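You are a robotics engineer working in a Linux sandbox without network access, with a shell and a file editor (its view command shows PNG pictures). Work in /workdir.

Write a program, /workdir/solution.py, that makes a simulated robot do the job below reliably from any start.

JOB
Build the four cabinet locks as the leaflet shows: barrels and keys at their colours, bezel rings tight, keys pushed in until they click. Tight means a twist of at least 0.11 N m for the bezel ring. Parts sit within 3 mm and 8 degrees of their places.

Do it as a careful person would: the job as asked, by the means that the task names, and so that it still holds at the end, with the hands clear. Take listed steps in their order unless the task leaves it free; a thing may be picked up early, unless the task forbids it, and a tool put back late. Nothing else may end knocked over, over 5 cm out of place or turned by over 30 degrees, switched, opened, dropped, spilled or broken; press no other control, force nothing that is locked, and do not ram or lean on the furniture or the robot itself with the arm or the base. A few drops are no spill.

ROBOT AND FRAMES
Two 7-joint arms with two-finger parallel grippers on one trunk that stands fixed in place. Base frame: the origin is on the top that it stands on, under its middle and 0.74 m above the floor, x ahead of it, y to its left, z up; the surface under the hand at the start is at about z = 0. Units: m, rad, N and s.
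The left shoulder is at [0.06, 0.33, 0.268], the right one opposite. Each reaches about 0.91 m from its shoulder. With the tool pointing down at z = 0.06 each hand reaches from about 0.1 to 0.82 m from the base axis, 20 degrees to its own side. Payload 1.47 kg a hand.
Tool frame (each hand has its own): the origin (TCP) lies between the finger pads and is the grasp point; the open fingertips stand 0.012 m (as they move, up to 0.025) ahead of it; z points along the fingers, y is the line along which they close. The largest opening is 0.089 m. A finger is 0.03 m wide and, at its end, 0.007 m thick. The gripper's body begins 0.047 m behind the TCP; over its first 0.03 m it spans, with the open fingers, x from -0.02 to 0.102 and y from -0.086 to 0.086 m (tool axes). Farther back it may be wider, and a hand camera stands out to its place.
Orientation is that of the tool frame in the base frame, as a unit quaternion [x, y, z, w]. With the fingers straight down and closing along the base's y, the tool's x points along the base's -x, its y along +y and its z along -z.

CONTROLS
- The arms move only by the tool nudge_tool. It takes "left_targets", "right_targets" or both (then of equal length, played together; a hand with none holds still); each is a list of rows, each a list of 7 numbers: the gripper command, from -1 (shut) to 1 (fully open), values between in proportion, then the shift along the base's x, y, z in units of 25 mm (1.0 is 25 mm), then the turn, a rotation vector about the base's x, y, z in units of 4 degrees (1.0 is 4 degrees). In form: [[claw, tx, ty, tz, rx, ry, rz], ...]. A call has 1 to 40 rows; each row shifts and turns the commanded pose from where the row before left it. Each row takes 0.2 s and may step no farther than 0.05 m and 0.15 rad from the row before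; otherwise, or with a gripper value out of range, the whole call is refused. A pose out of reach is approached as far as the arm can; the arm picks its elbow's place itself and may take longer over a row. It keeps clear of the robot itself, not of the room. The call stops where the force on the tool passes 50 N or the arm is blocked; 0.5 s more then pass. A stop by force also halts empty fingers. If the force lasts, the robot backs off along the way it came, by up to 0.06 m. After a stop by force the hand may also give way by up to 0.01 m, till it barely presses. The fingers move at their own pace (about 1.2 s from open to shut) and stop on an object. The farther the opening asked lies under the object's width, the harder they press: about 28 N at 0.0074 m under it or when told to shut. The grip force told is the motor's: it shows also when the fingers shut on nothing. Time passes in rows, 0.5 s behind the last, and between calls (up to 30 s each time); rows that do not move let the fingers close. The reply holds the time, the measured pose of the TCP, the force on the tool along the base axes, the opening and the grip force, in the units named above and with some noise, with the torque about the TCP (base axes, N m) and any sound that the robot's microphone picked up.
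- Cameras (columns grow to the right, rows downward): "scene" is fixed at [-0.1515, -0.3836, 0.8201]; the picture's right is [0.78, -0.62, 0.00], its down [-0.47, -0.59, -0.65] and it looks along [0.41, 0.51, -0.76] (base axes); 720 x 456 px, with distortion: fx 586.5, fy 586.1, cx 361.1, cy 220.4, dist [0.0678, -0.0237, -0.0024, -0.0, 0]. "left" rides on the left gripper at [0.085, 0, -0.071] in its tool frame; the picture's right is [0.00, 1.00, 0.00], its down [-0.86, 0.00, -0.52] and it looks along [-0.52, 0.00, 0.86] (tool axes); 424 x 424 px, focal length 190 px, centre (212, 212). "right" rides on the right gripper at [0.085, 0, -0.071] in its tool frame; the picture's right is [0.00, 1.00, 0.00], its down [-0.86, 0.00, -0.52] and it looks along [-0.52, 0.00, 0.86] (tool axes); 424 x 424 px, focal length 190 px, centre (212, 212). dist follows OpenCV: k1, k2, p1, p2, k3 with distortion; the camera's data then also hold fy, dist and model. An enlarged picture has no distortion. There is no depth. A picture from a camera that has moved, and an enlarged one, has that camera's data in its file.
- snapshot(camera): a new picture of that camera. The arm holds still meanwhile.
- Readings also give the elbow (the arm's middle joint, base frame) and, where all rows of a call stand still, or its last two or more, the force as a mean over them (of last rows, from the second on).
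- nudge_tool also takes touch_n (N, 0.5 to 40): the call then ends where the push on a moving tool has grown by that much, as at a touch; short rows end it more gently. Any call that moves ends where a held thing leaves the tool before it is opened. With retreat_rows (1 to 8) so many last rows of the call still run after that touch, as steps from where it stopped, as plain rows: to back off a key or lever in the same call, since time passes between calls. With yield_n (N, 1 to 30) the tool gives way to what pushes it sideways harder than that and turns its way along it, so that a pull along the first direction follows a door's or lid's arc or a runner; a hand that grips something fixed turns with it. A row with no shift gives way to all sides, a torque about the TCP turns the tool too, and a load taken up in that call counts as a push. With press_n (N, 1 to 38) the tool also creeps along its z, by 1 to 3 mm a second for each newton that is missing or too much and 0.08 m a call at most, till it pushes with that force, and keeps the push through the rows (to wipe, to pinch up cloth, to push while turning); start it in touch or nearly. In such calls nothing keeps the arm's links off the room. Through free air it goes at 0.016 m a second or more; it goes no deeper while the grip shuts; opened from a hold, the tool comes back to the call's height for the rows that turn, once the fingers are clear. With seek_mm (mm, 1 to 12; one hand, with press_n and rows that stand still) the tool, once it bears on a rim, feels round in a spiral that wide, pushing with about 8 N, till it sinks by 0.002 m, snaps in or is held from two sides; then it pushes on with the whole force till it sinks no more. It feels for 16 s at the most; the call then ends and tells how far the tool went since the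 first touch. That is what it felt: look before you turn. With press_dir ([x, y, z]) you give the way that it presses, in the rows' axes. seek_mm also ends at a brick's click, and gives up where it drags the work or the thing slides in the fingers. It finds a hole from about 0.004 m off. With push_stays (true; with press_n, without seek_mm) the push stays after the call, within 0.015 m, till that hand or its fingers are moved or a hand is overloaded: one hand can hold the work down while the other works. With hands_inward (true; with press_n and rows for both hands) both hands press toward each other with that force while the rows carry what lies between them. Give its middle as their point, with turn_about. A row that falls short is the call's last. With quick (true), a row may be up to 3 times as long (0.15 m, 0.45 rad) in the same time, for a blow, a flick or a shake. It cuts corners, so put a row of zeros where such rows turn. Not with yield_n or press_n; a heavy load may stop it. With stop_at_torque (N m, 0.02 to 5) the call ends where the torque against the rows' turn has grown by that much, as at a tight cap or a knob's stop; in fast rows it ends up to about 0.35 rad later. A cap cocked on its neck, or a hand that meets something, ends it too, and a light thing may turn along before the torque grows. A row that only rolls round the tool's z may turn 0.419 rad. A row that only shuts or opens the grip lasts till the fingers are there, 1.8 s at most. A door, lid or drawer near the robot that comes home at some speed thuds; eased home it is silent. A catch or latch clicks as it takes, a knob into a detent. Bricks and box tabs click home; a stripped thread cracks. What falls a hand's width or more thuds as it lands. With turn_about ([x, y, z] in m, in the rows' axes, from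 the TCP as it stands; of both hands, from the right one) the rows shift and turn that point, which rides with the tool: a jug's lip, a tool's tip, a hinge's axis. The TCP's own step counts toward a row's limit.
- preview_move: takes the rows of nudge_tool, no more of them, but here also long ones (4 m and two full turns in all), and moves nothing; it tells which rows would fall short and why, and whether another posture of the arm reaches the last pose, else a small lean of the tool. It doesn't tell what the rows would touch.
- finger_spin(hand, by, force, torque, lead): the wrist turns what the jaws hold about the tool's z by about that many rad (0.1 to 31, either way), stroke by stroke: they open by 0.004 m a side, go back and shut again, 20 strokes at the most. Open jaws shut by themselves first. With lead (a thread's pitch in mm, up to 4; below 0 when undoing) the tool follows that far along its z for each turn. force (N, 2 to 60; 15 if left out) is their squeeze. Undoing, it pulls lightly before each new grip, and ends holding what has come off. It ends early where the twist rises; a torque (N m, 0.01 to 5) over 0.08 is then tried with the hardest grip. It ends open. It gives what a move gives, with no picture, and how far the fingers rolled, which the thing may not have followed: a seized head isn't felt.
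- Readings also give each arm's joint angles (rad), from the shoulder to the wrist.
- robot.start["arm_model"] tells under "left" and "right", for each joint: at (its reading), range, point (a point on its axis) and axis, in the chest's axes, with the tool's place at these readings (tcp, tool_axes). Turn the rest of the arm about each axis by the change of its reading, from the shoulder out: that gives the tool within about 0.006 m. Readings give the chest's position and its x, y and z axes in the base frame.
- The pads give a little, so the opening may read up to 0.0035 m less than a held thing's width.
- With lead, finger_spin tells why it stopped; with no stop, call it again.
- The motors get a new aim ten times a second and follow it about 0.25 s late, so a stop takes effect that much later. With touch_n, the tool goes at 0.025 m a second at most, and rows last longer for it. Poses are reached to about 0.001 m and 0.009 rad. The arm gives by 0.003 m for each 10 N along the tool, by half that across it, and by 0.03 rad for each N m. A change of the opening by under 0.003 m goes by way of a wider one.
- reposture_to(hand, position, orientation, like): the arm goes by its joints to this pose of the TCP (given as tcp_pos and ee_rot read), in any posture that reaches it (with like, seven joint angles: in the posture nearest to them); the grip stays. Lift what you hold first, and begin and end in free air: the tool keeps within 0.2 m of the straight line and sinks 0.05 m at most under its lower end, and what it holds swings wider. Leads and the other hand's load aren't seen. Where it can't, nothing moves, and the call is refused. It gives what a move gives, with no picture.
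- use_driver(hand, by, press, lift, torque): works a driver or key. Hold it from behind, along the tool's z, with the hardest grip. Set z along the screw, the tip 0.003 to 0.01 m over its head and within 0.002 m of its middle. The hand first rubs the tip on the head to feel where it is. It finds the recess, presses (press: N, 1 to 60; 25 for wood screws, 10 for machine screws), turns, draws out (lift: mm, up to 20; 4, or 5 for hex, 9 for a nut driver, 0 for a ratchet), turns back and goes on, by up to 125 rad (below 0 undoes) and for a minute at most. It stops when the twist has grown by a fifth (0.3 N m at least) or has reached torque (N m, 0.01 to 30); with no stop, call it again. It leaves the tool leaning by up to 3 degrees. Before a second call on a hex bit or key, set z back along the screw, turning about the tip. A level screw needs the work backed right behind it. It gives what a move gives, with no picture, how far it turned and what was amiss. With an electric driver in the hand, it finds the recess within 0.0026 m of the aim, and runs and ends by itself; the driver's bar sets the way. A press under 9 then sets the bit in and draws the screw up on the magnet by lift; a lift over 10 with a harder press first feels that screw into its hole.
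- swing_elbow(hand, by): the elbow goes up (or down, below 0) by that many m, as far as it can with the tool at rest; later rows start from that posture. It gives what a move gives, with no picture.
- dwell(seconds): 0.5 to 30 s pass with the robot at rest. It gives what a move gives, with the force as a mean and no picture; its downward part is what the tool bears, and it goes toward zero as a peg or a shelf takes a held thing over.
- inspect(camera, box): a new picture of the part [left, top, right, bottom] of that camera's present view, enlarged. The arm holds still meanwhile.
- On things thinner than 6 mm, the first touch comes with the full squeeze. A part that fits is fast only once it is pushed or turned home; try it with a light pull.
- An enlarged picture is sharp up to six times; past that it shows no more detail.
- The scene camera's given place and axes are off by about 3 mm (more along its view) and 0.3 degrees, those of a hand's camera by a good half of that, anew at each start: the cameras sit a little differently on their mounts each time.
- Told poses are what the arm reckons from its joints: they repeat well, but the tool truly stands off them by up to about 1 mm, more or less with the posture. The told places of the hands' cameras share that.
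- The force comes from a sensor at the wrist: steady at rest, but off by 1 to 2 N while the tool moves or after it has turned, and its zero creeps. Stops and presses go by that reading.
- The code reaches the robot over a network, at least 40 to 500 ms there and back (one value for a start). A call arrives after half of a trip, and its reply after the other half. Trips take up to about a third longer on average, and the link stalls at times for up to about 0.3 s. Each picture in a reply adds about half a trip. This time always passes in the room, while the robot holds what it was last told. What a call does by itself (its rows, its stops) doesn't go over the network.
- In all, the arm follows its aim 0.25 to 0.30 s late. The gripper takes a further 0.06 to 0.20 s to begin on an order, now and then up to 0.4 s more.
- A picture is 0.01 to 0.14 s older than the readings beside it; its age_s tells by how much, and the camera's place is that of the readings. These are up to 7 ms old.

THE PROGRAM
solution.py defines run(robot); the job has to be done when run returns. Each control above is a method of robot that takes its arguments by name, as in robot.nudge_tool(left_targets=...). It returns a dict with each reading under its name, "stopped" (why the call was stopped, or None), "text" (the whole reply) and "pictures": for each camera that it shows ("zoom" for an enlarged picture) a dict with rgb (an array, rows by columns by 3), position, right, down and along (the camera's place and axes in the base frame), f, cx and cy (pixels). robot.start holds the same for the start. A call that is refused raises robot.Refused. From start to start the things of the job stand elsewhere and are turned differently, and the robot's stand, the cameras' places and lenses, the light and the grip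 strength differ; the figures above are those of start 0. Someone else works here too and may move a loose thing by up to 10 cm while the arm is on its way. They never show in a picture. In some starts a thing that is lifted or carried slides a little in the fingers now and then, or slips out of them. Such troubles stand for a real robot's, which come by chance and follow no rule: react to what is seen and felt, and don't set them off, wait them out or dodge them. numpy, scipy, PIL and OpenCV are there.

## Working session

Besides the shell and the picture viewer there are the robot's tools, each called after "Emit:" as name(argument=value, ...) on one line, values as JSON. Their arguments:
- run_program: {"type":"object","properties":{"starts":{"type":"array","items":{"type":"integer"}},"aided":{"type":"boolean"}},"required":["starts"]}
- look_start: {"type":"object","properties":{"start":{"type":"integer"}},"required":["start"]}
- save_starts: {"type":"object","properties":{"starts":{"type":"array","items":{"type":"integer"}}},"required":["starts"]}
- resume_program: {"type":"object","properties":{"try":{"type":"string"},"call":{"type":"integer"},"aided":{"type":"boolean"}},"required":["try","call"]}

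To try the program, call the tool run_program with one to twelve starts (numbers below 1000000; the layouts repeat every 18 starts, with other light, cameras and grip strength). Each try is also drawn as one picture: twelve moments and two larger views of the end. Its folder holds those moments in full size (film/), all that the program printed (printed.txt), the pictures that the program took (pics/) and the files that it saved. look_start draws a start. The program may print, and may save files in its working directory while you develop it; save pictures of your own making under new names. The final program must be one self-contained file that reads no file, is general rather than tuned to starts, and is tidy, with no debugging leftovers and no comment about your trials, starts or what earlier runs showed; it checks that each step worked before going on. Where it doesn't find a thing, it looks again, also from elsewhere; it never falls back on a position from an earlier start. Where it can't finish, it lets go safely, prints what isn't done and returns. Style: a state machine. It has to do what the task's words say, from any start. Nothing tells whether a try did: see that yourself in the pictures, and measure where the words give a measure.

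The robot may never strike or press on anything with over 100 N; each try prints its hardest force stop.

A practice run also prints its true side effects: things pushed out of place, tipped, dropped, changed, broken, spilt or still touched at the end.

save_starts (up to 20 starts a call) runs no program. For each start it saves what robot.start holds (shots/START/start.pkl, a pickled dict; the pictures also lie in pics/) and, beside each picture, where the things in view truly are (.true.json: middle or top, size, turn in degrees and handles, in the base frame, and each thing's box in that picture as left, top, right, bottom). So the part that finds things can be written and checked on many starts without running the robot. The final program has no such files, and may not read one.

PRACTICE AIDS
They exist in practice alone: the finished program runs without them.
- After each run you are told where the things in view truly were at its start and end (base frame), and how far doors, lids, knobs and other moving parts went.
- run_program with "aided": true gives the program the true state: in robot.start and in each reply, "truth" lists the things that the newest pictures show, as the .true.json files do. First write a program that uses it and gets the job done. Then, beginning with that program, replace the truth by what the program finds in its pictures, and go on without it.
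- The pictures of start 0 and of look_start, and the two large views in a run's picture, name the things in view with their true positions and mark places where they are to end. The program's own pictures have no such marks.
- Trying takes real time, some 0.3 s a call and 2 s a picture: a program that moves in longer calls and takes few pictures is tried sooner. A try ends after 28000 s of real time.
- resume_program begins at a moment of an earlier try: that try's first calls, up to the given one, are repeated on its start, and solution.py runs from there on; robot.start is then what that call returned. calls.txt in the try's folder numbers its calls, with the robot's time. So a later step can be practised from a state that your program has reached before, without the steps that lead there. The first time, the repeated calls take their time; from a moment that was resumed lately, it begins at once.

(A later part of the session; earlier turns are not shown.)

```bash
cd /workdir && cat src/50* src/60*
```

```text
# ---------------------------------------------------------------------------- free room

MAP_CORNER, MAP_SIZE = np.array([-0.2, -0.8]), (1000, 1500)
MARGINS = (1, 3, 6, 10, 50)
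HUB = np.array([0.3, 0.0, 0.0])
LEAFLET_WIDTH, LEAFLET_DEPTH, LEAFLET_HEIGHT = 0.42, 0.19, 0.266
MAST_BAR = box_planes(np.eye(4), [-0.11, -0.026, 0.09], [0.072, 0.026, 0.12])
MAST_BALLS = np.array([[0, 0, 0.03, 0.025], [0, 0, 0.07, 0.025]]
                      + [[-0.19 * (z - 0.115), 0, z, 0.035] for z in np.arange(0.13, 0.8, 0.05)])


def leaflet_planes(pose, width=LEAFLET_WIDTH):
    """The wedge that the leaflet's stand takes up behind the middle of its foot."""
    face = pose[:3, :3] @ unit(np.array([-LEAFLET_HEIGHT, 0, LEAFLET_DEPTH]))
    return np.r_[box_planes(pose, [0, -width / 2, -1], [LEAFLET_DEPTH, width / 2, LEAFLET_HEIGHT]),
                 [np.r_[face, face @ at(pose) + 4 * MM]]]


def cells(points):
    return np.clip(((points[..., :2] - MAP_CORNER) / MM + 0.5).astype(np.int32), 0, np.array(MAP_SIZE) - 1)


def stamp(heights, points):
    """Raises the map under a convex piece to the height of its top."""
    hull = cv2.convexHull(np.int32(cells(points)))[:, 0]
    (x0, y0), (x1, y1) = hull.min(0), hull.max(0) + 1
    patch = np.zeros((x1 - x0, y1 - y0), np.float32)
    cv2.fillConvexPoly(patch, np.int32(hull - [x0, y0])[:, ::-1].copy(), float(points[:, 2].max()))
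    heights[x0:x1, y0:y1] = np.maximum(heights[x0:x1, y0:y1], patch)


def height_at(heights, points):
    index = cells(points)
    return heights[index[..., 0], index[..., 1]]


def ball_gaps(points, centres, radii):
    """For each point of each stack, the distance to the nearest ball."""
    points, centres, radii = (a.astype(np.float32) for a in (points, centres, radii))
    squares = ((points ** 2).sum(-1)[..., None] + (centres ** 2).sum(-1)[..., None, :]
               - 2 * points @ np.swapaxes(centres, -1, -2))
    return (np.sqrt(np.maximum(squares, 0)) - radii).min(-1)


class Room:
    """What the arms must keep clear of, and the choice of postures and ways that do."""

    def __init__(self, hands):
        self.hands = hands
        self.floor = np.zeros(MAP_SIZE, np.float32)
        stamp(self.floor, raised(circle(0.046), 0.09))
        for hand in hands:
            stamp(self.floor, raised(circle(0.084) + hand.arm.shoulder[:2], 0.045))
        self.walls = [np.array([[0, -1, 0, -0.49]]), np.array([[-1, 0, 0, -0.68]])]
        self.leaflet = leaflet_planes(shift(0.39 * X), 2)
        self.furnish([])

    def furnish(self, pieces):
        """Maps the heights of the floor and these pieces, widened by each of the margins."""
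        heights = self.floor.copy()
        for points in pieces:
            stamp(heights, points)
        self.heights = []
        for growth in np.diff((0,) + MARGINS):
            form = cv2.MORPH_ELLIPSE if growth < 10 else cv2.MORPH_RECT
            heights = cv2.dilate(heights, cv2.getStructuringElement(form, (2 * growth + 1,) * 2))
            self.heights.append(heights)

    def headroom(self, tools, points, margin, lowest=0.0):
        """How high the lowest of the tool's points is over the map, for each pose."""
        spots = points @ np.swapaxes(tools[:, :3, :3], 1, 2) + at(tools)[:, None]
        return (spots[..., 2] - np.maximum(lowest, height_at(self.heights[MARGINS.index(margin)], spots))).min(1)

    def crowding(self, tools, fingers, body):
        """A cost for tool poses close to things on the bench; infinite where they would touch."""
        cost = np.where(self.headroom(tools, fingers, 1) > MM, 0, np.inf)
        free = np.isfinite(cost)
        if free.any():
            tools = tools[free]
            over = self.headroom(tools, body, 10)
            cost[free] += (2 * (self.headroom(tools, fingers, 3) < MM) + (self.headroom(tools, fingers, 6) < MM)
                           + np.where(over > 3 * MM, np.maximum(0, 1.5 - over / 0.01), np.inf))
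        return cost

    def other(self, hand):
        return next(h for h in self.hands if h is not hand)

    def gaps(self, hand, postures, points, other_posture):
        """How much more than needed the arm and the tool's points keep from all that stands up."""
        arm, other = hand.arm, self.other(hand).arm
        tools, balls = arm.shape(postures)
        spots = points @ np.swapaxes(tools[:, :3, :3], 1, 2) + at(tools)[:, None]
        other_tool, other_balls = (a[0] for a in other.shape(other_posture[None]))
        other_hand = carry(other_tool, np.array([[0, 0, -0.09], [0.07, 0, -0.08], [0, 0, -0.02]]))
        centres = np.r_[MAST_BALLS[:, :3], other_balls, other_hand]
        radii = np.r_[MAST_BALLS[:, 3], other.radii, 0.09, 0.05, 0.07]
        moving = np.concatenate([spots, balls[:, 6:]], 1)
        sizes = np.r_[np.zeros(len(points)), arm.radii[6:] + 0.008]
        gaps = ball_gaps(moving, centres, radii) - np.where(sizes, 0.032, 0.02)
        for planes, margin in [(MAST_BAR, 0.009), (self.leaflet, 0.015)] + [(w, 0.02) for w in self.walls]:
            gaps = np.minimum(gaps, (moving @ planes[:, :3].T - planes[:, 3]).max(-1) - margin)
        own = ball_gaps(np.concatenate([spots, balls[:, -4:]], 1), balls[:, :arm.trunk], arm.radii[:arm.trunk])
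        own -= np.r_[np.zeros(len(points)), arm.radii[-4:]] + 0.02
        limbs = balls[:, arm.trunk:]
        low = limbs[..., 2] - arm.radii[arm.trunk:] - height_at(self.heights[-1], limbs) - 0.01
        return np.c_[gaps - sizes, own, low].min(1)

    def follow(self, hand, chains, points, branch):
        """For chains of poses that the arm can pass: their numbers, first postures and costs."""
        entries, good = hand.arm.postures_for(chains[:, 0], *branch)
        postures, costs = entries.copy(), np.zeros(len(chains))
        for link in range(chains.shape[1]):
            index = np.flatnonzero(good)
            if len(index):
                after, reached = hand.arm.solve(chains[index, link], postures[index])
                gaps = self.gaps(hand, after, points, self.other(hand).rest)
                good[index] = reached & (gaps > 0) & (abs(after - postures[index]).max(1) < 0.8)
                costs[index] += (hand.arm.strain(after) + np.maximum(0, 1 - gaps / 0.03)) / chains.shape[1]
                postures[index] = after
        costs += abs(entries - hand.posture) @ [0.2, 0.2, 0.2, 0.2, 0.2, 0.2, 0.1]
        return zip(np.flatnonzero(good), entries[good], costs[good])

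    def options(self, hands, chains, costs, points, shelf=100):
        """Yields (hand, chain number, first posture) for chains of poses, good ones first."""
        order = np.argsort(costs, kind="stable")[:np.isfinite(costs).sum()]
        for branches in (((0, False), (0, True)), ((-0.6, False), (0.6, False))):
            for first in range(0, len(order), shelf):
                index = order[first:first + shelf]
                found = [(cost + costs[index[i]], hand, index[i], entry)
                         for hand, branch in itertools.product(hands, branches)
                         for i, entry, cost in self.follow(hand, chains[index], points, branch)]
                for option in sorted(found, key=lambda option: option[0]):
                    yield option[1:]

    def passable(self, hand, first, last, points):
        """Whether the arm can go from one posture to the other, all joints at once."""
        postures = np.linspace(first, last, int(abs(last - first).max() / 0.03) + 4)
        gaps = np.minimum(self.gaps(hand, postures, points, self.other(hand).posture),
                          self.headroom(hand.arm.shape(postures)[0], points, 10, 0.04) - 0.015)
        gained = np.minimum(np.maximum.accumulate(gaps), np.maximum.accumulate(gaps[::-1])[::-1])
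        return (gaps > np.minimum(0, gained - 2 * MM)).all()

    def route(self, hand, pose, posture):
        """Stops (pose, posture) on a free way to the pose: straight, else higher up; or None."""
        points = tool_points(hand)
        middle = np.array([shift(HUB + [-0.03, 0.1 * hand.arm.side, 0.3]) @ tool_turn(140 * hand.arm.side)])
        middle = (middle[0], hand.arm.postures_for(middle)[0][0])

        def stop_over(low_pose, low_posture, lift):
            high = shift(lift * Z + 0.3 * lift * unit((HUB - at(low_pose)) * [1, 1, 0])) @ low_pose
            postures, good = hand.arm.solve(high[None], low_posture[None])
            good &= self.gaps(hand, postures, points, self.other(hand).posture) > 0
            return [(high, postures[0])] if lift and good[0] else []

        lifts = (0, 0.04, 0.1, 0.2)
        leave = {lift: stop_over(hand.pose, hand.posture, lift) for lift in lifts}
        arrive = {lift: stop_over(pose, posture, lift) for lift in lifts}
        known = {}
        for between, (up, down) in itertools.product(([], [middle]), sorted(itertools.product(lifts, lifts), key=sum)):
            stops = leave[up] + between + arrive[down] + [(pose, posture)]
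            for first, last in zip([hand.posture] + [stop[1] for stop in stops], [stop[1] for stop in stops]):
                leg = first.tobytes() + last.tobytes()
                if leg not in known:
                    known[leg] = self.passable(hand, first, last, points)
                if not known[leg]:
                    break
            else:
                return stops
        return None

    def hop(self, hand, pose, posture, splits=2):
        """One leg of a route, done in thirds if the robot refuses it whole; gives whether it got there."""
        start = (hand.aim, hand.posture)
        try:
            if hand.reposture(pose, posture):
                raise Mishap(f"the {hand.name} arm was stopped: {hand.stopped}")
        except hand.robot.Refused:
            thirds = np.linspace(hand.posture, posture, 4)[1:3]
            stops = [*zip(hand.arm.shape(thirds)[0], thirds), (pose, posture)]
            return splits > 0 and all(self.hop(hand, *stop, splits - 1) for stop in stops)
        hand.trail.append(start)
        return True

    def travel(self, hand, pose, posture):
        """Takes the hand to the pose; False where there is no way or the robot refuses it."""
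        stops = self.route(hand, pose, posture)
        return stops is not None and all(self.hop(hand, *stop) for stop in stops)

    def park(self, hand):
        """Takes the arm to its rest, if need be back along the way it came."""
        for stop in hand.trail[:-12:-1] + [(hand.rest_pose, hand.rest)]:
            if abs(hand.posture - hand.rest).max() < 0.15 or self.travel(hand, hand.rest_pose, hand.rest):
                return
            self.travel(hand, *stop)

    def reach(self, options, chains, tries=25):
        """Goes to the start of the first option that works; gives (hand, index) or None."""
        in_vain = []
        fresh = ((hand, index, posture) for hand, index, posture in options
                 if not any(hand is other and abs(posture - failed).max() < 0.2 for other, failed in in_vain))
        for hand, index, posture in itertools.islice(fresh, tries):
            self.park(self.other(hand))
            if self.travel(hand, chains[index, 0], posture) and hand.can_follow(chains[index]):
                return hand, index
            in_vain.append((hand, posture))
        return None


def tool_points(hand, opening=None):
    """Points on the hand and on what it holds, in the tool frame."""
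    opening = hand.width if opening is None else opening
    load = [carry(hand.held, piece)[::3] for piece in hand.load.kind.pieces] if hand.load else []
    return np.concatenate([finger_points(opening, opening)[::4], body_points(opening)] + load)


# ---------------------------------------------------------------------------- the fixed things

COLOURS = ("red", "yellow", "green", "blue")
BOARD_HEIGHT = 0.008


def blobs(view, colour, height):
    """The outlines of the picture's patches of that colour, laid on a level plane."""
    mask = cv2.morphologyEx(view.tint(colour).astype(np.uint8), cv2.MORPH_OPEN, np.ones((3, 3), np.uint8))
    contours = cv2.findContours(mask, cv2.RETR_EXTERNAL, cv2.CHAIN_APPROX_NONE)[0]
    return [view.on_level(contour[:, 0], height)[:, :2].astype(np.float32) for contour in contours]


def find_fixture(views):
    """The fixture's pose, tried from every patch of colour that has a colour mark's size."""
    best, best_score = None, 80
    firmness, reaches = doubt((9, 9, 2), (0.2, 0.2, 4)), (7, 5, 3, 2, 1.5)
    for view, colour in itertools.product(views, COLOURS):
        for blob in blobs(view, colour, PATCH[2]):
            middle, sides, degrees = cv2.minAreaRect(blob / MM)
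            if abs(min(sides) - 15.5) > 3 or abs(max(sides) - 25.5) > 3:
                continue
            for flip, y in itertools.product((0, 180), NEST_ROW):
                pose = (shift(np.r_[middle, 0] * MM) @ turn(Z, degrees + flip + 90 * (sides[0] > sides[1]))
                        @ shift([-PATCH[0], -y * MM, 0]))
                pose = fit(view, FIXTURE, pose, firmness, reaches)
                if support(view, FIXTURE, pose) < 0.5:
                    continue
                score = sum((support(other, FIXTURE, fit(other, FIXTURE, pose, firmness, reaches)) - 0.45)
                            * other.edges(FIXTURE, pose)[3].sum() for other in views)
                if score > best_score:
                    best, best_score = levelled(pose), score
    return best


def levelled(pose):
    return shift(at(pose) * [1, 1, 0]) @ turn(Z, heading(pose[:3, 0]))


def mark_colours(views, fixture):
    """The colour of the mark at each nest, or None unless all four show."""
    shares = np.zeros((4, 4))
    for view, (n, y), (c, colour) in itertools.product(views, enumerate(NEST_ROW), enumerate(COLOURS)):
        points = carry(fixture, PATCH + block((-5, y - 10, 0), (5, y + 10, 0.1), 2.5))
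        if view.shows(points).all():
            shares[n, c] = max(shares[n, c], sample(view.tint(colour), view.project(points)).mean())
    order = max(itertools.permutations(range(4)), key=lambda order: shares[range(4), order].sum())
    return [COLOURS[c] for c in order] if np.sort(shares[range(4), order])[1] > 0.3 else None


def find_leaflet(views):
    """The pose of the middle of the leaflet's foot, x pointing behind it, from its rim,
    which is brighter and less blue than the bench."""
    slope = unit(np.array([LEAFLET_DEPTH, 0, LEAFLET_HEIGHT]))
    rim = [(y * Y, slope) for y in np.linspace(-0.19, 0.19, 16)]
    rim += [(side * LEAFLET_WIDTH / 2 * Y + s * slope, -side * Y)
            for side in (-1, 1) for s in np.linspace(0.02, 0.1, 5)]
    rim, inward = (np.array(column) for column in zip(*rim))
    papers = [np.dstack([view.logs.min(2), 2 * (view.logs[..., 0] - view.logs[..., 2])]) for view in views]

    def contrast(places, step):
        poses = np.array([shift([x, y, 0]) @ turn(Z, yaw) for x, y, yaw in places])
        sides = [points @ poses[:, :3, :3].transpose(0, 2, 1) + at(poses)[:, None]
                 for points in (rim + step * inward, rim - step * inward)]
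        total, count = 0, 0
        for view, paper in zip(views, papers):
            shown = view.shows(sides[0]) & view.shows(sides[1])
            inside, outside = (sample(paper, view.project(points)) for points in sides)
            total, count = total + shown * np.clip((inside - outside).min(-1), -0.05, 0.25), count + shown
        return (total / np.maximum(count, 1)).mean(1)

    places = np.array(list(itertools.product(np.arange(0.3, 0.68, 0.015), np.arange(-0.4, 0.4, 0.02), range(-24, 25, 4))))
    place = places[contrast(places, 0.012).argmax()]
    for step in (0.006, 0.003):
        places = place + np.array(list(itertools.product(range(-4, 5), repeat=3))) * step * [0.5, 0.8, 150]
        scores = contrast(places, step)
        place = places[scores > scores.max() - 0.003].mean(0)
    return shift([place[0], place[1], 0]) @ turn(Z, place[2]) if scores.max() > 0.06 else None


def find_boards(views):
    """The corner points of the wooden boards."""
    wood = np.zeros(MAP_SIZE, np.float32)
    for view in views:
        for blob in blobs(view, "wood", BOARD_HEIGHT):
            if cv2.contourArea(blob / MM) > 900 and blob[:, 0].min() > 0.02:
                stamp(wood, raised(blob, 1))
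    contours = cv2.findContours(wood.astype(np.uint8), cv2.RETR_EXTERNAL, cv2.CHAIN_APPROX_SIMPLE)[0]
    return [raised(cv2.boxPoints(cv2.minAreaRect(contour))[:, ::-1] * MM + MAP_CORNER, BOARD_HEIGHT)
            for contour in contours]


def calibrate(views, fixture):
    """How a camera truly sits against its told pose, from views of the fixture; also its pose."""
    told, skew, guess = [view.camera for view in views], np.eye(4), fixture
    firm_fixture, firm_skew = doubt((9, 9, 0.05), (0.1, 0.1, 2)), doubt((2, 2, 3), (0.25, 0.25, 0.25))
    for view in views:
        apparent = slide(view.coarse(at(fixture), 0.7 * MM), FIXTURE, fixture, 0.012)
        view.camera = shift(at(fixture) - at(apparent)) @ view.camera
    for reach in (2.5, 2, 1.5, 1, 0.8, 0.8):
        matrix, vector = np.zeros((12, 12)), np.zeros(12)
        matrix[:6, :6], vector[:6] = firm_fixture, firm_fixture @ step_between(fixture, guess)
        matrix[6:, 6:] = firm_skew
        for view, camera in zip(views, told):
            axes, lever = camera[:3, :3], np.cross(np.eye(3), at(fixture) - at(camera))
            effect = np.c_[np.eye(6), np.block([[-axes, lever @ axes], [np.zeros((3, 3)), -axes]])]
            stiffness, force = pull(view, FIXTURE, fixture, reach * MM)
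            present = effect[:, 6:] @ step_between(np.eye(4), inv(camera) @ view.camera)
            matrix += effect.T @ stiffness @ effect
            vector += effect.T @ (force + stiffness @ present)
        solution = np.linalg.solve(matrix, vector)
        fixture, skew = nudged(fixture, solution[:6]), nudged(np.eye(4), solution[6:])
        for view, camera in zip(views, told):
            view.camera = camera @ skew
    return skew, fixture
```

```bash
cd /workdir && cat src/70*
```

```text
# ---------------------------------------------------------------------------- the parts

def leaning(*leans, spin=0):
    """A part's orientations when it leans that far, to every side."""
    return [turn(Z, way) @ turn(Y, lean) @ turn(Z, spin) for lean in leans
            for way in np.linspace(0, 360, int(1 + 27 * np.sin(np.radians(lean))), endpoint=False)]


class Kind:
    """A sort of part.

    rests: the orientations in which it may lie: upright, those that are common besides, and rare ones;
    ends: its foot and top along z, in mm; paint: points of its coloured piece;
    usual: how much of its outline normally shows; sure: the score above which it is beyond doubt.
    """

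    def __init__(self, name, shape, ends, usual, sure=1.0, rests=(), paint=None):
        self.name, self.shape, self.usual, self.sure, self.rests, self.paint = name, shape, usual, sure, rests, paint
        self.foot, self.top = np.array(ends) * MM
        self.pieces = shape.pieces()
        self.points = np.concatenate(self.pieces)

    def depth(self, pose):
        """How far the part reaches below its origin when it is turned like that."""
        return -min((self.points @ pose[2, :3]).min(), self.foot * pose[2, 2])


UPRIGHT, SPINS = leaning(0), [turn(Z, spin) for spin in range(0, 180, 15)]
HOUSINGS = Kind("housing", HOUSING, (-17.5, 17.8), 130, 0.64,
                [UPRIGHT, leaning(20, 73, 100, 180), leaning(45, 60, 87, 114, 128, 143, 160)])
BARRELS = Kind("barrel", BARREL, (-17, 17), 95, 0.6,
               [UPRIGHT, leaning(68, 88, 108), leaning(20, 45, 128)], np.concatenate(BARREL.pieces()[2:]))
RINGS = Kind("bezel ring", RING, (-6.5, 6.5), 135, 0.76,
             [UPRIGHT, leaning(20, 90, 160, 180), leaning(40, 70, 110, 140)])
KEYS = Kind("key", KEY, (-40, 11), 100, 0.54,
            [SPINS, leaning(92) + leaning(92, spin=90),
             leaning(20, 45, 70, 108, spin=90) + leaning(92, spin=60) + leaning(92, spin=120)
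             + [spun @ turn(Y, 180) for spun in SPINS]], BOW.pieces()[0])
CUPS = Kind("cup", CUP, (-7, 7), 70, rests=[UPRIGHT])
HOLDERS = Kind("key holder", HOLDER, (-40, -17), 1)
NESTS = Kind("nest", NEST, (-12, 0), 100)
SEATED_HOUSINGS = Kind("housing", SEATED_HOUSING, (-17.5, 17.8), 150)
SEATED_BARRELS = Kind("barrel", SEATED_BARREL, (-17, 17), 150, paint=BARRELS.paint)
SEATED_KEYS = Kind("key", BOW, (-40, 11), 50, paint=KEYS.paint)
SORTS = [(HOUSINGS, None), (RINGS, None)] + list(itertools.product((BARRELS, KEYS), COLOURS))


class Part:
    def __init__(self, kind, colour, pose, score=0.0):
        self.kind, self.colour, self.pose, self.score = kind, colour, pose, score

    @property
    def sort(self):
        return self.kind, self.colour

    def pieces(self):
        return [carry(self.pose, piece) for piece in self.kind.pieces]

    def level(self):
        """The height of its lowest point."""
        return self.pose[2, 3] - self.kind.depth(self.pose)

    def among(self, others):
        """Whether it takes up the same place as one of the others."""
        return any(norm((at(self.pose) - at(other.pose))[:2]) < 0.013 for other in others)

    def __str__(self):
        return f"{self.colour} {self.kind.name}" if self.colour else self.kind.name


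def likeliest(parts):
    return sorted(parts, key=lambda part: -part.score - 0.04 * (tilt(part.pose) < 6))


def likeness(view, kind, colour, pose):
    """0..1 for how well the picture's colours and shades suit the part at that pose."""
    if colour:
        inside = silhouette(view.project(carry(pose, kind.paint)), view.size[::-1])
        near, far = (cv2.dilate(inside, np.ones((3, 3), np.uint8), iterations=int(r / view.grain(at(pose))) + 1)
                     for r in (0.8 * MM, 3 * MM))
        tint, around = view.tint(colour), far - near
        filled, spilt = ((tint * zone).sum() / (zone.sum() + 1) for zone in (inside, around))
        return float(np.clip(2.5 * filled - 0.2, 0, 1) * np.clip(1.25 - spilt, 0.3, 1))
    slant = angle(pose[:3, 2], view.eye - at(pose))
    if kind is HOUSINGS and 55 < slant < 140 and view.grain(at(pose)) < 0.25 * MM:
        return min(1.0, 0.45 + 1.5 * support(view, THREAD, pose))
    if kind in (RINGS, NESTS) or slant > 55:
        return 1.0
    hole, rim, near = (np.median(view.tones(carry(pose, raised(circle(r * MM), kind.top))).mean(1))
                       for r in (5.6, 9.1, 24))
    if kind is CUPS:
        return float(np.clip(1 + 5 * (near - rim), 0, 1))
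    bright = np.clip(1.6 + 4 * (rim - near), 0.4, 1) if tilt(pose) < 30 else 1
    return float(np.clip(4 * (rim - hole) - 0.2, 0, 1) * bright)


class Finder:
    """Finds parts in views of one spot.  Edges of the known (shape, pose) pairs count for little."""

    REACH = 0.024

    def __init__(self, views, floor, known=()):
        self.views, self.floor = views, floor
        self.explained = [np.concatenate([np.zeros((0, 4))] + [np.hstack(view.edges(shape, pose)[1:3])
                                                               for shape, pose in known]) for view in views]

    def rate(self, kind, colour, poses):
        """The part that the views show at these poses, with a score (0..1) for how well they bear it out."""
        scores = [support(view, kind.shape, pose, explained) * likeness(view, kind, colour, pose)
                  * min(1, 0.4 + 0.6 * view.edges(kind.shape, pose)[3].sum() / kind.usual)
                  for view, pose, explained in zip(self.views, poses, self.explained)]
        return Part(kind, colour, np.mean(poses, axis=0), (np.mean(scores) + min(scores)) / 2)

    def refine(self, kind, colour, pose):
        """Fits a rough pose to the views; gives the part."""
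        firmness, small = doubt((6, 6, 4), (10, 10, 10)), [view.coarse(at(pose)) for view in self.views]
        poses = fit_together(small, kind.shape, pose, firmness, (2.2, 1.8, 1.4, 1.2), [pose] * len(small))
        if small != self.views:
            poses = fit_together(self.views, kind.shape, pose, firmness, (1.2, 0.9, 0.7, 0.5, 0.5), poses)
        return self.rate(kind, colour, poses)

    def locate(self, kind, colour, pose):
        """The part that should be at about this pose, as the views show it."""
        spots = [at(slide(view.coarse(at(pose)), kind.shape, pose, 0.012, colour, kind.paint)) for view in self.views]
        return self.refine(kind, colour, moved_to(pose, crossing([view.eye for view in self.views], spots)))

    def resting_spots(self, point, step):
        """A grid around the point on the floor; with several views, at all of its levels there."""
        ticks = np.arange(-self.REACH, self.REACH, step)
        ground = np.stack(np.meshgrid(point[0] + ticks, point[1] + ticks, 0.0), -1)[:, :, 0]
        floor = height_at(self.floor, ground)[..., None]
        if len(self.views) == 1:
            return ground + np.minimum(floor, 0.01) * Z
        return np.concatenate([ground + level * Z for level in np.arange(floor.min() - 2 * MM, floor.max() + 2.5 * MM, MM)])

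    def guesses(self, kind, colour, rests, point, count):
        """The rough poses near a point, turned about like one of the rests, that suit the views best."""
        small = [view.coarse(point) for view in self.views]
        grain = small[0].grain(point)
        if colour and small[0].tint_around(colour, small[0].project(point), int((self.REACH + 0.02) / grain)).sum() < 15:
            return []
        spots = self.resting_spots(point, grain)
        middle, lift = spots.mean((0, 1)), kind.depth(rests[0]) * Z
        shifts = [np.float32(view.project(spots + lift) - view.project(middle + lift)) for view in small]
        span = min(int(abs(np.array(shifts)).max()) + 1, PAD)

        def placed(rest):
            pose = moved_to(rest, middle + kind.depth(rest) * Z)
            scores = sum(sample(agreement(view, kind.shape, pose, span, colour, kind.paint), pixels + span)
                         for view, pixels in zip(small, shifts)) / len(small)
            return Part(kind, colour, shift(spots.reshape(-1, 3)[scores.argmax()] - middle) @ pose, scores.max())

        found = likeliest(map(placed, rests))
        if len(rests) > 20:
            sways = [np.eye(4)] + [turn(axis, 5) for axis in raised(circle(1)[::8], 0)]
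            found = likeliest(likeliest(placed(part.pose @ sway) for sway in sways)[0] for part in found[:3 * count])
        return [part.pose for part in found[:count] if part.score > 0.2]

    def candidates(self, sorts, point, group, count=1):
        """Parts that may be near the point, so many of each sort, lying as in that group of rests."""
        return [self.refine(kind, colour, pose) for kind, colour in sorts
                for pose in self.guesses(kind, colour, kind.rests[group], point, count)]

    def busy_spots(self, screen):
        """Where a view from above has unexplained edges that run in several directions, but not behind the screen."""
        view = self.views[0]
        du, dv = view.slopes
        ground = view.on_level(np.indices(view.size).T.reshape(-1, 2), 0.015)
        free = (height_at(self.floor, ground) < 0.04) & ~behind(ground, view.eye, screen)
        free = free.reshape(du.shape[:2]).astype(np.uint8)
        free[tuple(np.round(self.explained[0][:, 1::-1]).astype(int).T)] = 0
        power = (du * du + dv * dv) @ THIRDS
        weight = cv2.erode(free, np.ones((5, 5), np.uint8)) * (power > view.faint ** 2) / (power + 2 * view.faint ** 2)
        uu, uv, vv = (cv2.GaussianBlur(weight * (product @ THIRDS), (0, 0), 10) for product in (du * du, du * dv, dv * dv))
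        busy = uu + vv - np.hypot(uu - vv, 2 * uv)
        spots = []
        while busy.max() > 0.13:
            u, v = cv2.minMaxLoc(busy)[3]
            spots.append(ground[v * view.size[0] + u])
            cv2.rectangle(busy, (u - 30, v - 30), (u + 30, v + 30), 0, -1)
        return spots
```

```bash
cd /workdir && cat src/80* src/85*
```

```text
# ---------------------------------------------------------------------------- looking around

TILES = [(x, y) for y in (-0.315, -0.105, 0.105, 0.315) for x in (0.09, 0.29, 0.49)]
WIDER_TILES = [(x, y) for y in (-0.6, -0.42, -0.21, 0, 0.21, 0.42) for x in (0, 0.19, 0.39, 0.58)]


class Scout:
    """Takes the cameras around and keeps track of where things are."""

    def __init__(self, hands):
        self.hands, self.room = hands, Room(hands)
        self.fixture, self.colours = None, None
        self.parts, self.fixed = [], []

    def refresh(self, *without):
        """Brings the room's map up to date, leaving out some parts."""
        self.room.furnish([piece for part in self.parts + self.fixed if part not in without for piece in part.pieces()])

    def finder(self, views):
        known = [(part.kind.shape, part.pose) for part in self.parts + self.fixed]
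        return Finder(views, self.room.floor, [(WHOLE_FIXTURE, self.fixture)] + known)

    def photo_from(self, hands, poses, costs, point, field, opening):
        """A view of the point from the best of these tool poses that a hand can reach, or None."""
        poses, hand = np.array(poses), hands[0]
        sight = np.linspace(at(hand.mount), carry(inv(poses[0]), point), 12)[:8]
        points = tool_points(hand, opening)
        costs = np.where(self.room.headroom(poses, points, 10) > 0.015, costs, np.inf)
        reached = self.room.reach(self.room.options(hands, poses[:, None], costs, np.r_[points, sight]), poses[:, None])
        if reached and abs(reached[0].width - opening) > 0.02:
            reached[0].set_opening(opening)
        return reached and reached[0].photo(point, field)

    def overview(self, spot):
        """A view of the bench around a spot from high above, with the fingers out of the picture."""
        point, poses, costs = np.r_[spot[:2], 0], [], []
        inward = (HUB - point) / max(norm(HUB - point), 0.25)
        for lean, roll in itertools.product((0.06, 0.13, 0.22), range(0, 360, 30)):
            way = unit(0.4 * Z + lean * inward)
            poses.append(pointed(shift(point + 0.41 * way) @ tool_turn(roll), -way) @ inv(self.hands[0].mount))
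            costs.append(15 * lean + 1.5 * (roll % 90 > 0))
        return self.photo_from(self.hands, poses, costs, point, 0.3, FULL_OPENING)

    def overviews(self, spots):
        views = [view for view in map(self.overview, spots) if view]
        for hand in self.hands:
            hand.set_opening(min(hand.opening, SLIM_OPENING))
        return views

    def close_look(self, point, unlike=(), hands=None, yaw=None, distance=0.1, field=0.08):
        """A view of a point from near by: from another side than those views, or with that yaw of the tool."""
        poses, costs = [], []
        for way, pitch in itertools.product(range(0, 360, 20), (0, -20, -40, -55, 15)):
            poses.append(shift(point) @ tool_turn(way, pitch) @ shift(-distance * Z))
            sight = at(poses[-1] @ self.hands[0].mount) - point
            costs.append(abs(pitch) / 10 + (0 if yaw is None else abs((way - yaw + 180) % 360 - 180) / 20)
                         + sum(max(0, 35 - angle(sight, view.eye - point)) / 3 for view in unlike))
        return self.photo_from(hands or self.hands, poses, costs, point, field, SLIM_OPENING)

    def map_bench(self, views):
        """Finds the fixture, the boards and the leaflet; False if the fixture does not show."""
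        self.fixture = find_fixture(views)
        self.colours = None if self.fixture is None else mark_colours(views, self.fixture)
        if not self.colours:
            return False
        for piece in find_boards(views) + [carry(self.fixture, piece) for piece in FIXTURE.pieces()]:
            stamp(self.room.floor, piece)
        x, y, _ = at(self.fixture)
        self.room.walls = [np.array([[0, -1, 0, -y - 0.595]]), np.array([[-1, 0, 0, -x - 0.45]]),
                           np.array([[0, 1, 0, y - 0.62], [0, 0, 1, LEAFLET_HEIGHT]])]
        leaflet = find_leaflet(views)
        self.room.leaflet = leaflet_planes(shift((x + 0.17) * X), 2) if leaflet is None else leaflet_planes(leaflet)
        self.refresh()
        return True

    def calibrate(self, earlier):
        """Measures each camera's seat and colour cast on the fixture, and corrects the earlier views."""
        found = []
        plate = carry(self.fixture, np.array(list(itertools.product((-12, 0, 12, 22), (-56, 0, 56), [10]))) * MM)
        for hand in sorted(self.hands, key=lambda hand: -abs(hand.posture - hand.rest).max()):
            views = [self.close_look(at(self.fixture) + 0.016 * Z, (), [hand], hand.arm.side * yaw, distance, field)
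                     for distance, field, yaws in ((0.2, 0.24, (20, 140, 260)), (0.1, 0.13, (260, 140, 20)))
                     for yaw in yaws]
            views = [view for view in views if view]
            if not views:
                raise Mishap(f"the {hand.name} camera could not be brought over the fixture")
            skew, fixture = calibrate(views, self.fixture)
            hand.mount, hand.grey = hand.mount @ skew, np.median([view.tones(plate) for view in views], (0, 1))
            found.append(fixture)
            for view in earlier:
                if view.owner is hand:
                    view.camera, view.grey = view.camera @ skew, hand.grey
        self.fixture = levelled(np.mean(found, axis=0))

    def sightings(self, views, sorts, group, least):
        """What may be parts of these sorts in views from above, the likeliest first."""
        finders = [self.finder([view]) for view in views if sorts]
        return likeliest(part for finder in finders for spot in finder.busy_spots(self.room.leaflet)
                         for part in finder.candidates(sorts, spot, group) if part.score > least)

    def find_cups(self, views):
        for cup in self.sightings(views, [(CUPS, None)], 0, 0.5):
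            if height_at(self.room.floor, at(cup.pose)) > 0 and not cup.among(self.fixed):
                self.fixed.append(Part(CUPS, None, shift(at(cup.pose))))
        self.refresh()

    def identify(self, views, point, missing):
        """The new part that the views show near the point, or None.  Only missing ones may have fallen."""
        finder, found = self.finder(views), []
        for group, sorts in enumerate((SORTS, missing, missing)):
            found = likeliest(found + [part for part in finder.candidates(sorts, point, group, 3 if group else 1)
                                       if not self.known(part) and (len(views) < 2 or self.borne(part))])
            if found and found[0].score > found[0].kind.sure:
                break
        return found[0] if found else None

    def examine(self, point, wanted):
        """Looks at a spot from two sides, in doubt from three, and notes the part that is there, if any."""
        views = []
        for least in (0.3, 0.36, 0.42):
            views += filter(None, [self.close_look(point, views)])
            part = views and self.identify(views, point, self.missing(wanted))
            if not part or part.score < least - 0.06 * bool(part.colour):
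                return
            if len(views) > 1 and part.score > part.kind.sure:
                break
            point = at(part.pose)
        self.note(part)

    def known(self, part):
        """Whether the part is one that is noted already, loose or built in."""
        return part.among(self.parts + [thing for thing in self.fixed if str(thing) == str(part)])

    def borne(self, part):
        """Whether the part rests on something, and neither floats nor sinks into the bench."""
        return -0.006 < part.level() < height_at(self.room.heights[-2], at(part.pose)) + 0.006

    def note(self, part):
        """Adds a loose part; one that is on a level surface is set exactly on it."""
        axis = part.pose[:3, 2]
        if part.kind is not KEYS:
            part.pose = shift(at(part.pose)) @ turn(Z, heading(axis)) @ turn(Y, tilt(part.pose))
        standing = tilt(part.pose) < 5 or tilt(part.pose) > 175
        if standing:
            part.pose = pointed(part.pose, Z * np.sign(axis[2]))
        under = height_at(self.room.floor, at(part.pose) if standing else carry(part.pose, part.kind.points))
        if under.min() == under.max() and abs(part.level() - under.max()) < 3 * MM:
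            part.pose = shift((under.max() - part.level()) * Z) @ part.pose
        if part.kind is KEYS and tilt(part.pose) < 5 and part.level() < 0.014 and not part.among(self.fixed):
            self.fixed.append(Part(HOLDERS, None, part.pose))
        if part.kind is HOUSINGS:
            self.fixed = [thing for thing in self.fixed if thing.kind is not CUPS or not part.among([thing])]
        self.parts.append(part)
        self.refresh()

    def forget(self, part):
        self.parts = [other for other in self.parts if other is not part]
        self.refresh()

    def missing(self, wanted):
        return list(collections.Counter(wanted) - collections.Counter(part.sort for part in self.parts))

    def hunt(self, views, wanted):
        """Examines what looks like a wanted part in these views; gives whether all are now known."""
        for group, least in ((0, 0.45), (1, 0.33), (0, 0.25)):
            tried, missing = [], self.missing(wanted)
            for part in self.sightings(views, missing, group, least):
                missing = self.missing(wanted)
                in_vain = [other for other in tried if not other.among(self.parts)]
                if part.sort in missing and not (self.known(part) or part.among(tried)) and len(in_vain) < 3 + len(views) / 2:
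                    tried.append(part)
                    self.examine(at(part.pose), wanted)
        return not self.missing(wanted)


# ---------------------------------------------------------------------------- grasps

AROUND = range(0, 360, 15)
PLAY = 0.009
TIP_CORNERS = np.array([[-0.015, 0, TIP, 1], [0.015, 0, TIP, 1]])

# A way to hold a part: the tool's turns about its axis, and in mm the width between the pads,
# the height of the held spot on the axis and how far that should lie behind the fingertips.
Grip = collections.namedtuple("Grip", "spins width height depth cost")
GRIPS = {HOUSINGS: [Grip(AROUND, 21, 16, 14, 0), Grip(AROUND, 28, -1.5, 8, 5)],
         BARRELS: [Grip(AROUND, 14.4, 14.7, 10, 0), Grip(AROUND, 12.8, 0, 8, 5)],
         RINGS: [Grip(AROUND, 28.6, 4.5, 8, 0), Grip(AROUND, 28.6, -4.5, 8, 3)],
         KEYS: [Grip((0, 180), 6.2, 7, 14, 0), Grip((90, 270), 23.2, 0, 8, 6)]}


def pad_spots(grip):
    """Where on the pads the part may be held, as (cost, point in the tool frame), the best first."""
    spots = [(0.2 * abs(depth - grip.depth) + 0.1 * abs(side) + 0.3 * max(0, 5 - min(depth, 15 - abs(side))) ** 2,
              np.array([side * MM, 0, TIP - depth * MM]))
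             for side in (0, -6, 6, -10, 10, -13, 13) for depth in (1.2, 3, 5, 6.5, 8, 10, 14)]
    return sorted(spots, key=lambda spot: spot[0])


def pitch_of(held):
    """How far the tool leans, camera down, when the part that it holds like that is upright."""
    return np.degrees(np.arctan2(-held[..., 0, 2], -held[..., 2, 2]))


def grasps(room, part, pitches):
    """For each way of turning the tool, its best pose on the part; also the widths and costs."""
    tools, widths, costs = [], [], []
    points = np.concatenate(part.pieces())
    for grip in GRIPS[part.kind]:
        width = grip.width * MM
        fingers, body = finger_points(width, width + PLAY), body_points(width + PLAY)
        turns = np.array([part.pose @ shift(grip.height * MM * Z) @ tool_turn(spin, pitch)
                          for spin in grip.spins for pitch in pitches])
        turns = turns[tilt(turns) > 118]
        best, cost = turns.copy(), np.full(len(turns), np.inf)
        for spot_cost, spot in pad_spots(grip):
            index = np.flatnonzero(cost > spot_cost)
            poses = turns[index] @ shift(-spot)
            x, y, z = np.moveaxis((points - at(poses)[:, None]) @ poses[:, :3, :3], 2, 0)
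            clear = ~((abs(y) > width / 2 + 0.5 * MM) & (abs(x) < 0.017) & (z < TIP + 2 * MM)).any(1)
            index, poses = index[clear], poses[clear]
            past_foot = ((inv(part.pose) @ poses)[:, 2] @ TIP_CORNERS.T).min(1) < part.kind.foot
            total = spot_cost + room.crowding(poses, fingers, body) + 5 * past_foot
            better = total < cost[index]
            best[index[better]], cost[index[better]] = poses[better], total[better]
        tools.append(best)
        widths.append(np.full(len(best), width))
        pitch = pitch_of(inv(best) @ part.pose)
        costs.append(cost + grip.cost + (180 - tilt(best)) / 20 + 5 * abs(best[:, 2, 1])
                     + abs(pitch) / 18 + 3 * (pitch > 35) + 3 * (abs(pitch) > 65))
    return np.concatenate(tools), np.concatenate(widths), np.concatenate(costs)


def approach(tools, clearance=0.03):
    """The way to each tool pose: a pose from which the camera sees the spot, one straight above, itself."""
    hover, near = tools.copy(), tools.copy()
    near[..., 2, 3] += clearance
    hover[..., :3, 3] += (clearance + 0.04) * (Z - tools[..., :3, 2] * [1, 1, 0])
    return np.stack([hover, near, tools], -3)


def shortfall(room, tools, span):
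    """How far above these poses the tool has to stop, so that its fingers can open."""
    return np.maximum(0, 1.5 * MM - room.headroom(tools, finger_points(span, span + PLAY), 1))


def release_costs(room, tools, span, slack):
    """A cost for letting go at each of these tool poses, or at most slack above it."""
    short, tools = shortfall(room, tools, span), tools.copy()
    tools[:, 2, 3] += short
    return (room.crowding(tools, finger_points(span, span + PLAY), body_points(span + PLAY))
            + np.where(short > slack, np.inf, short / 0.01))


def free_spots(room, near):
    """Some spots on the bare bench, in easy reach, with room for the fingers all round."""
    spots = raised(np.array(list(itertools.product(np.arange(0.17, 0.46, 0.02), np.arange(-0.4, 0.41, 0.02)))), 0)
    heights = room.heights[MARGINS.index(10)]
    free = (height_at(heights, spots[:, None] + raised(circle(0.014), 0)) == 0).all(1)
    free &= (height_at(heights, spots[:, None] + raised(circle(0.026), 0)) < 0.012).all(1)
    free &= (spots @ room.leaflet[:, :3].T - room.leaflet[:, 3]).max(1) > 0.05
    for hand in room.hands:
        free &= norm((spots - hand.arm.shoulder)[:, :2], axis=1) > 0.27
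    chosen = []
    for spot in sorted(spots[free], key=lambda spot: norm(spot - HUB) + 0.5 * norm(spot - near)):
        if all(norm(spot - other) > 0.05 for other in chosen):
            chosen.append(spot)
    return chosen[:10]


def measure_load(hand):
    """Looks at how the part sits in the fingers; gives whether its turn about its axis is known."""
    part, guess, axes = hand.load, hand.pose @ hand.held, hand.pose[:3, :3]
    if not hand.holds():
        raise Mishap(f"the {part} is no longer in the fingers")
    view, shape = hand.photo(carry(guess, Z * (part.kind.foot + part.kind.top) / 2), 0.07), part.kind.shape
    lean, pads = 2 if part.kind is BARRELS else 0.5, carry(hand.pose, (TIP - 0.006) * Z)
    options = [(0, fit(view, shape, guess, doubt((0.8, 0.5, 0.3), (lean, 1, 1), axes)))]
    for drop, swing in itertools.product((0, 3, 6, 9), (0, -10, 10)):
        start = shift(-drop * MM * Z) @ turned_about(guess, pads, axes[:, 1], swing)
        loose = doubt((1.5, 0.5, 2), (lean, 5 if swing else 0.7, 1), axes)
        rough = fit(view.coarse(pads, 0.35 * MM), shape, start, loose, (2.2, 1.6, 1.2))
        options.append((0.18 if swing else 0.08, fit(view, shape, start, loose, (0.8, 0.5), rough)))
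    pose = max(options, key=lambda option: support(view, shape, option[1]) - option[0])[1]
    slant = angle(pose[:3, 2], view.eye - at(pose))
    if part.kind is HOUSINGS and 25 < slant < 70 or part.kind is BARRELS and slant < 70:
        share, spun = fit_spin(view, HOUSING_FOOT if part.kind is HOUSINGS else SLOT, pose, 0.5)
        if share > hand.turn_score:
            pose, hand.turn_score = pose @ turn(Z, heading((inv(pose) @ spun)[:3, 0])), share
    hand.held = inv(hand.pose) @ pose
    return part.kind is KEYS or hand.turn_score > 0.3


def sight(hand, part, reach):
    """Where the hand's camera, from its present pose, sees a part whose height is known; also the view."""
    view, shape = hand.photo(at(part.pose), 0.08), part.kind.shape
    firmness = doubt((4, 4, 0.1), (0.3, 0.3, 3))
    rough = slide(view.coarse(at(part.pose)), shape, part.pose, reach, part.colour, part.kind.paint)
    poses = [fit(view, shape, start, firmness) for start in (part.pose, rough)]
    seen = [Finder([view], None).rate(*part.sort, [pose]) for pose in poses]
    return max(seen, key=lambda part: part.score), view
```

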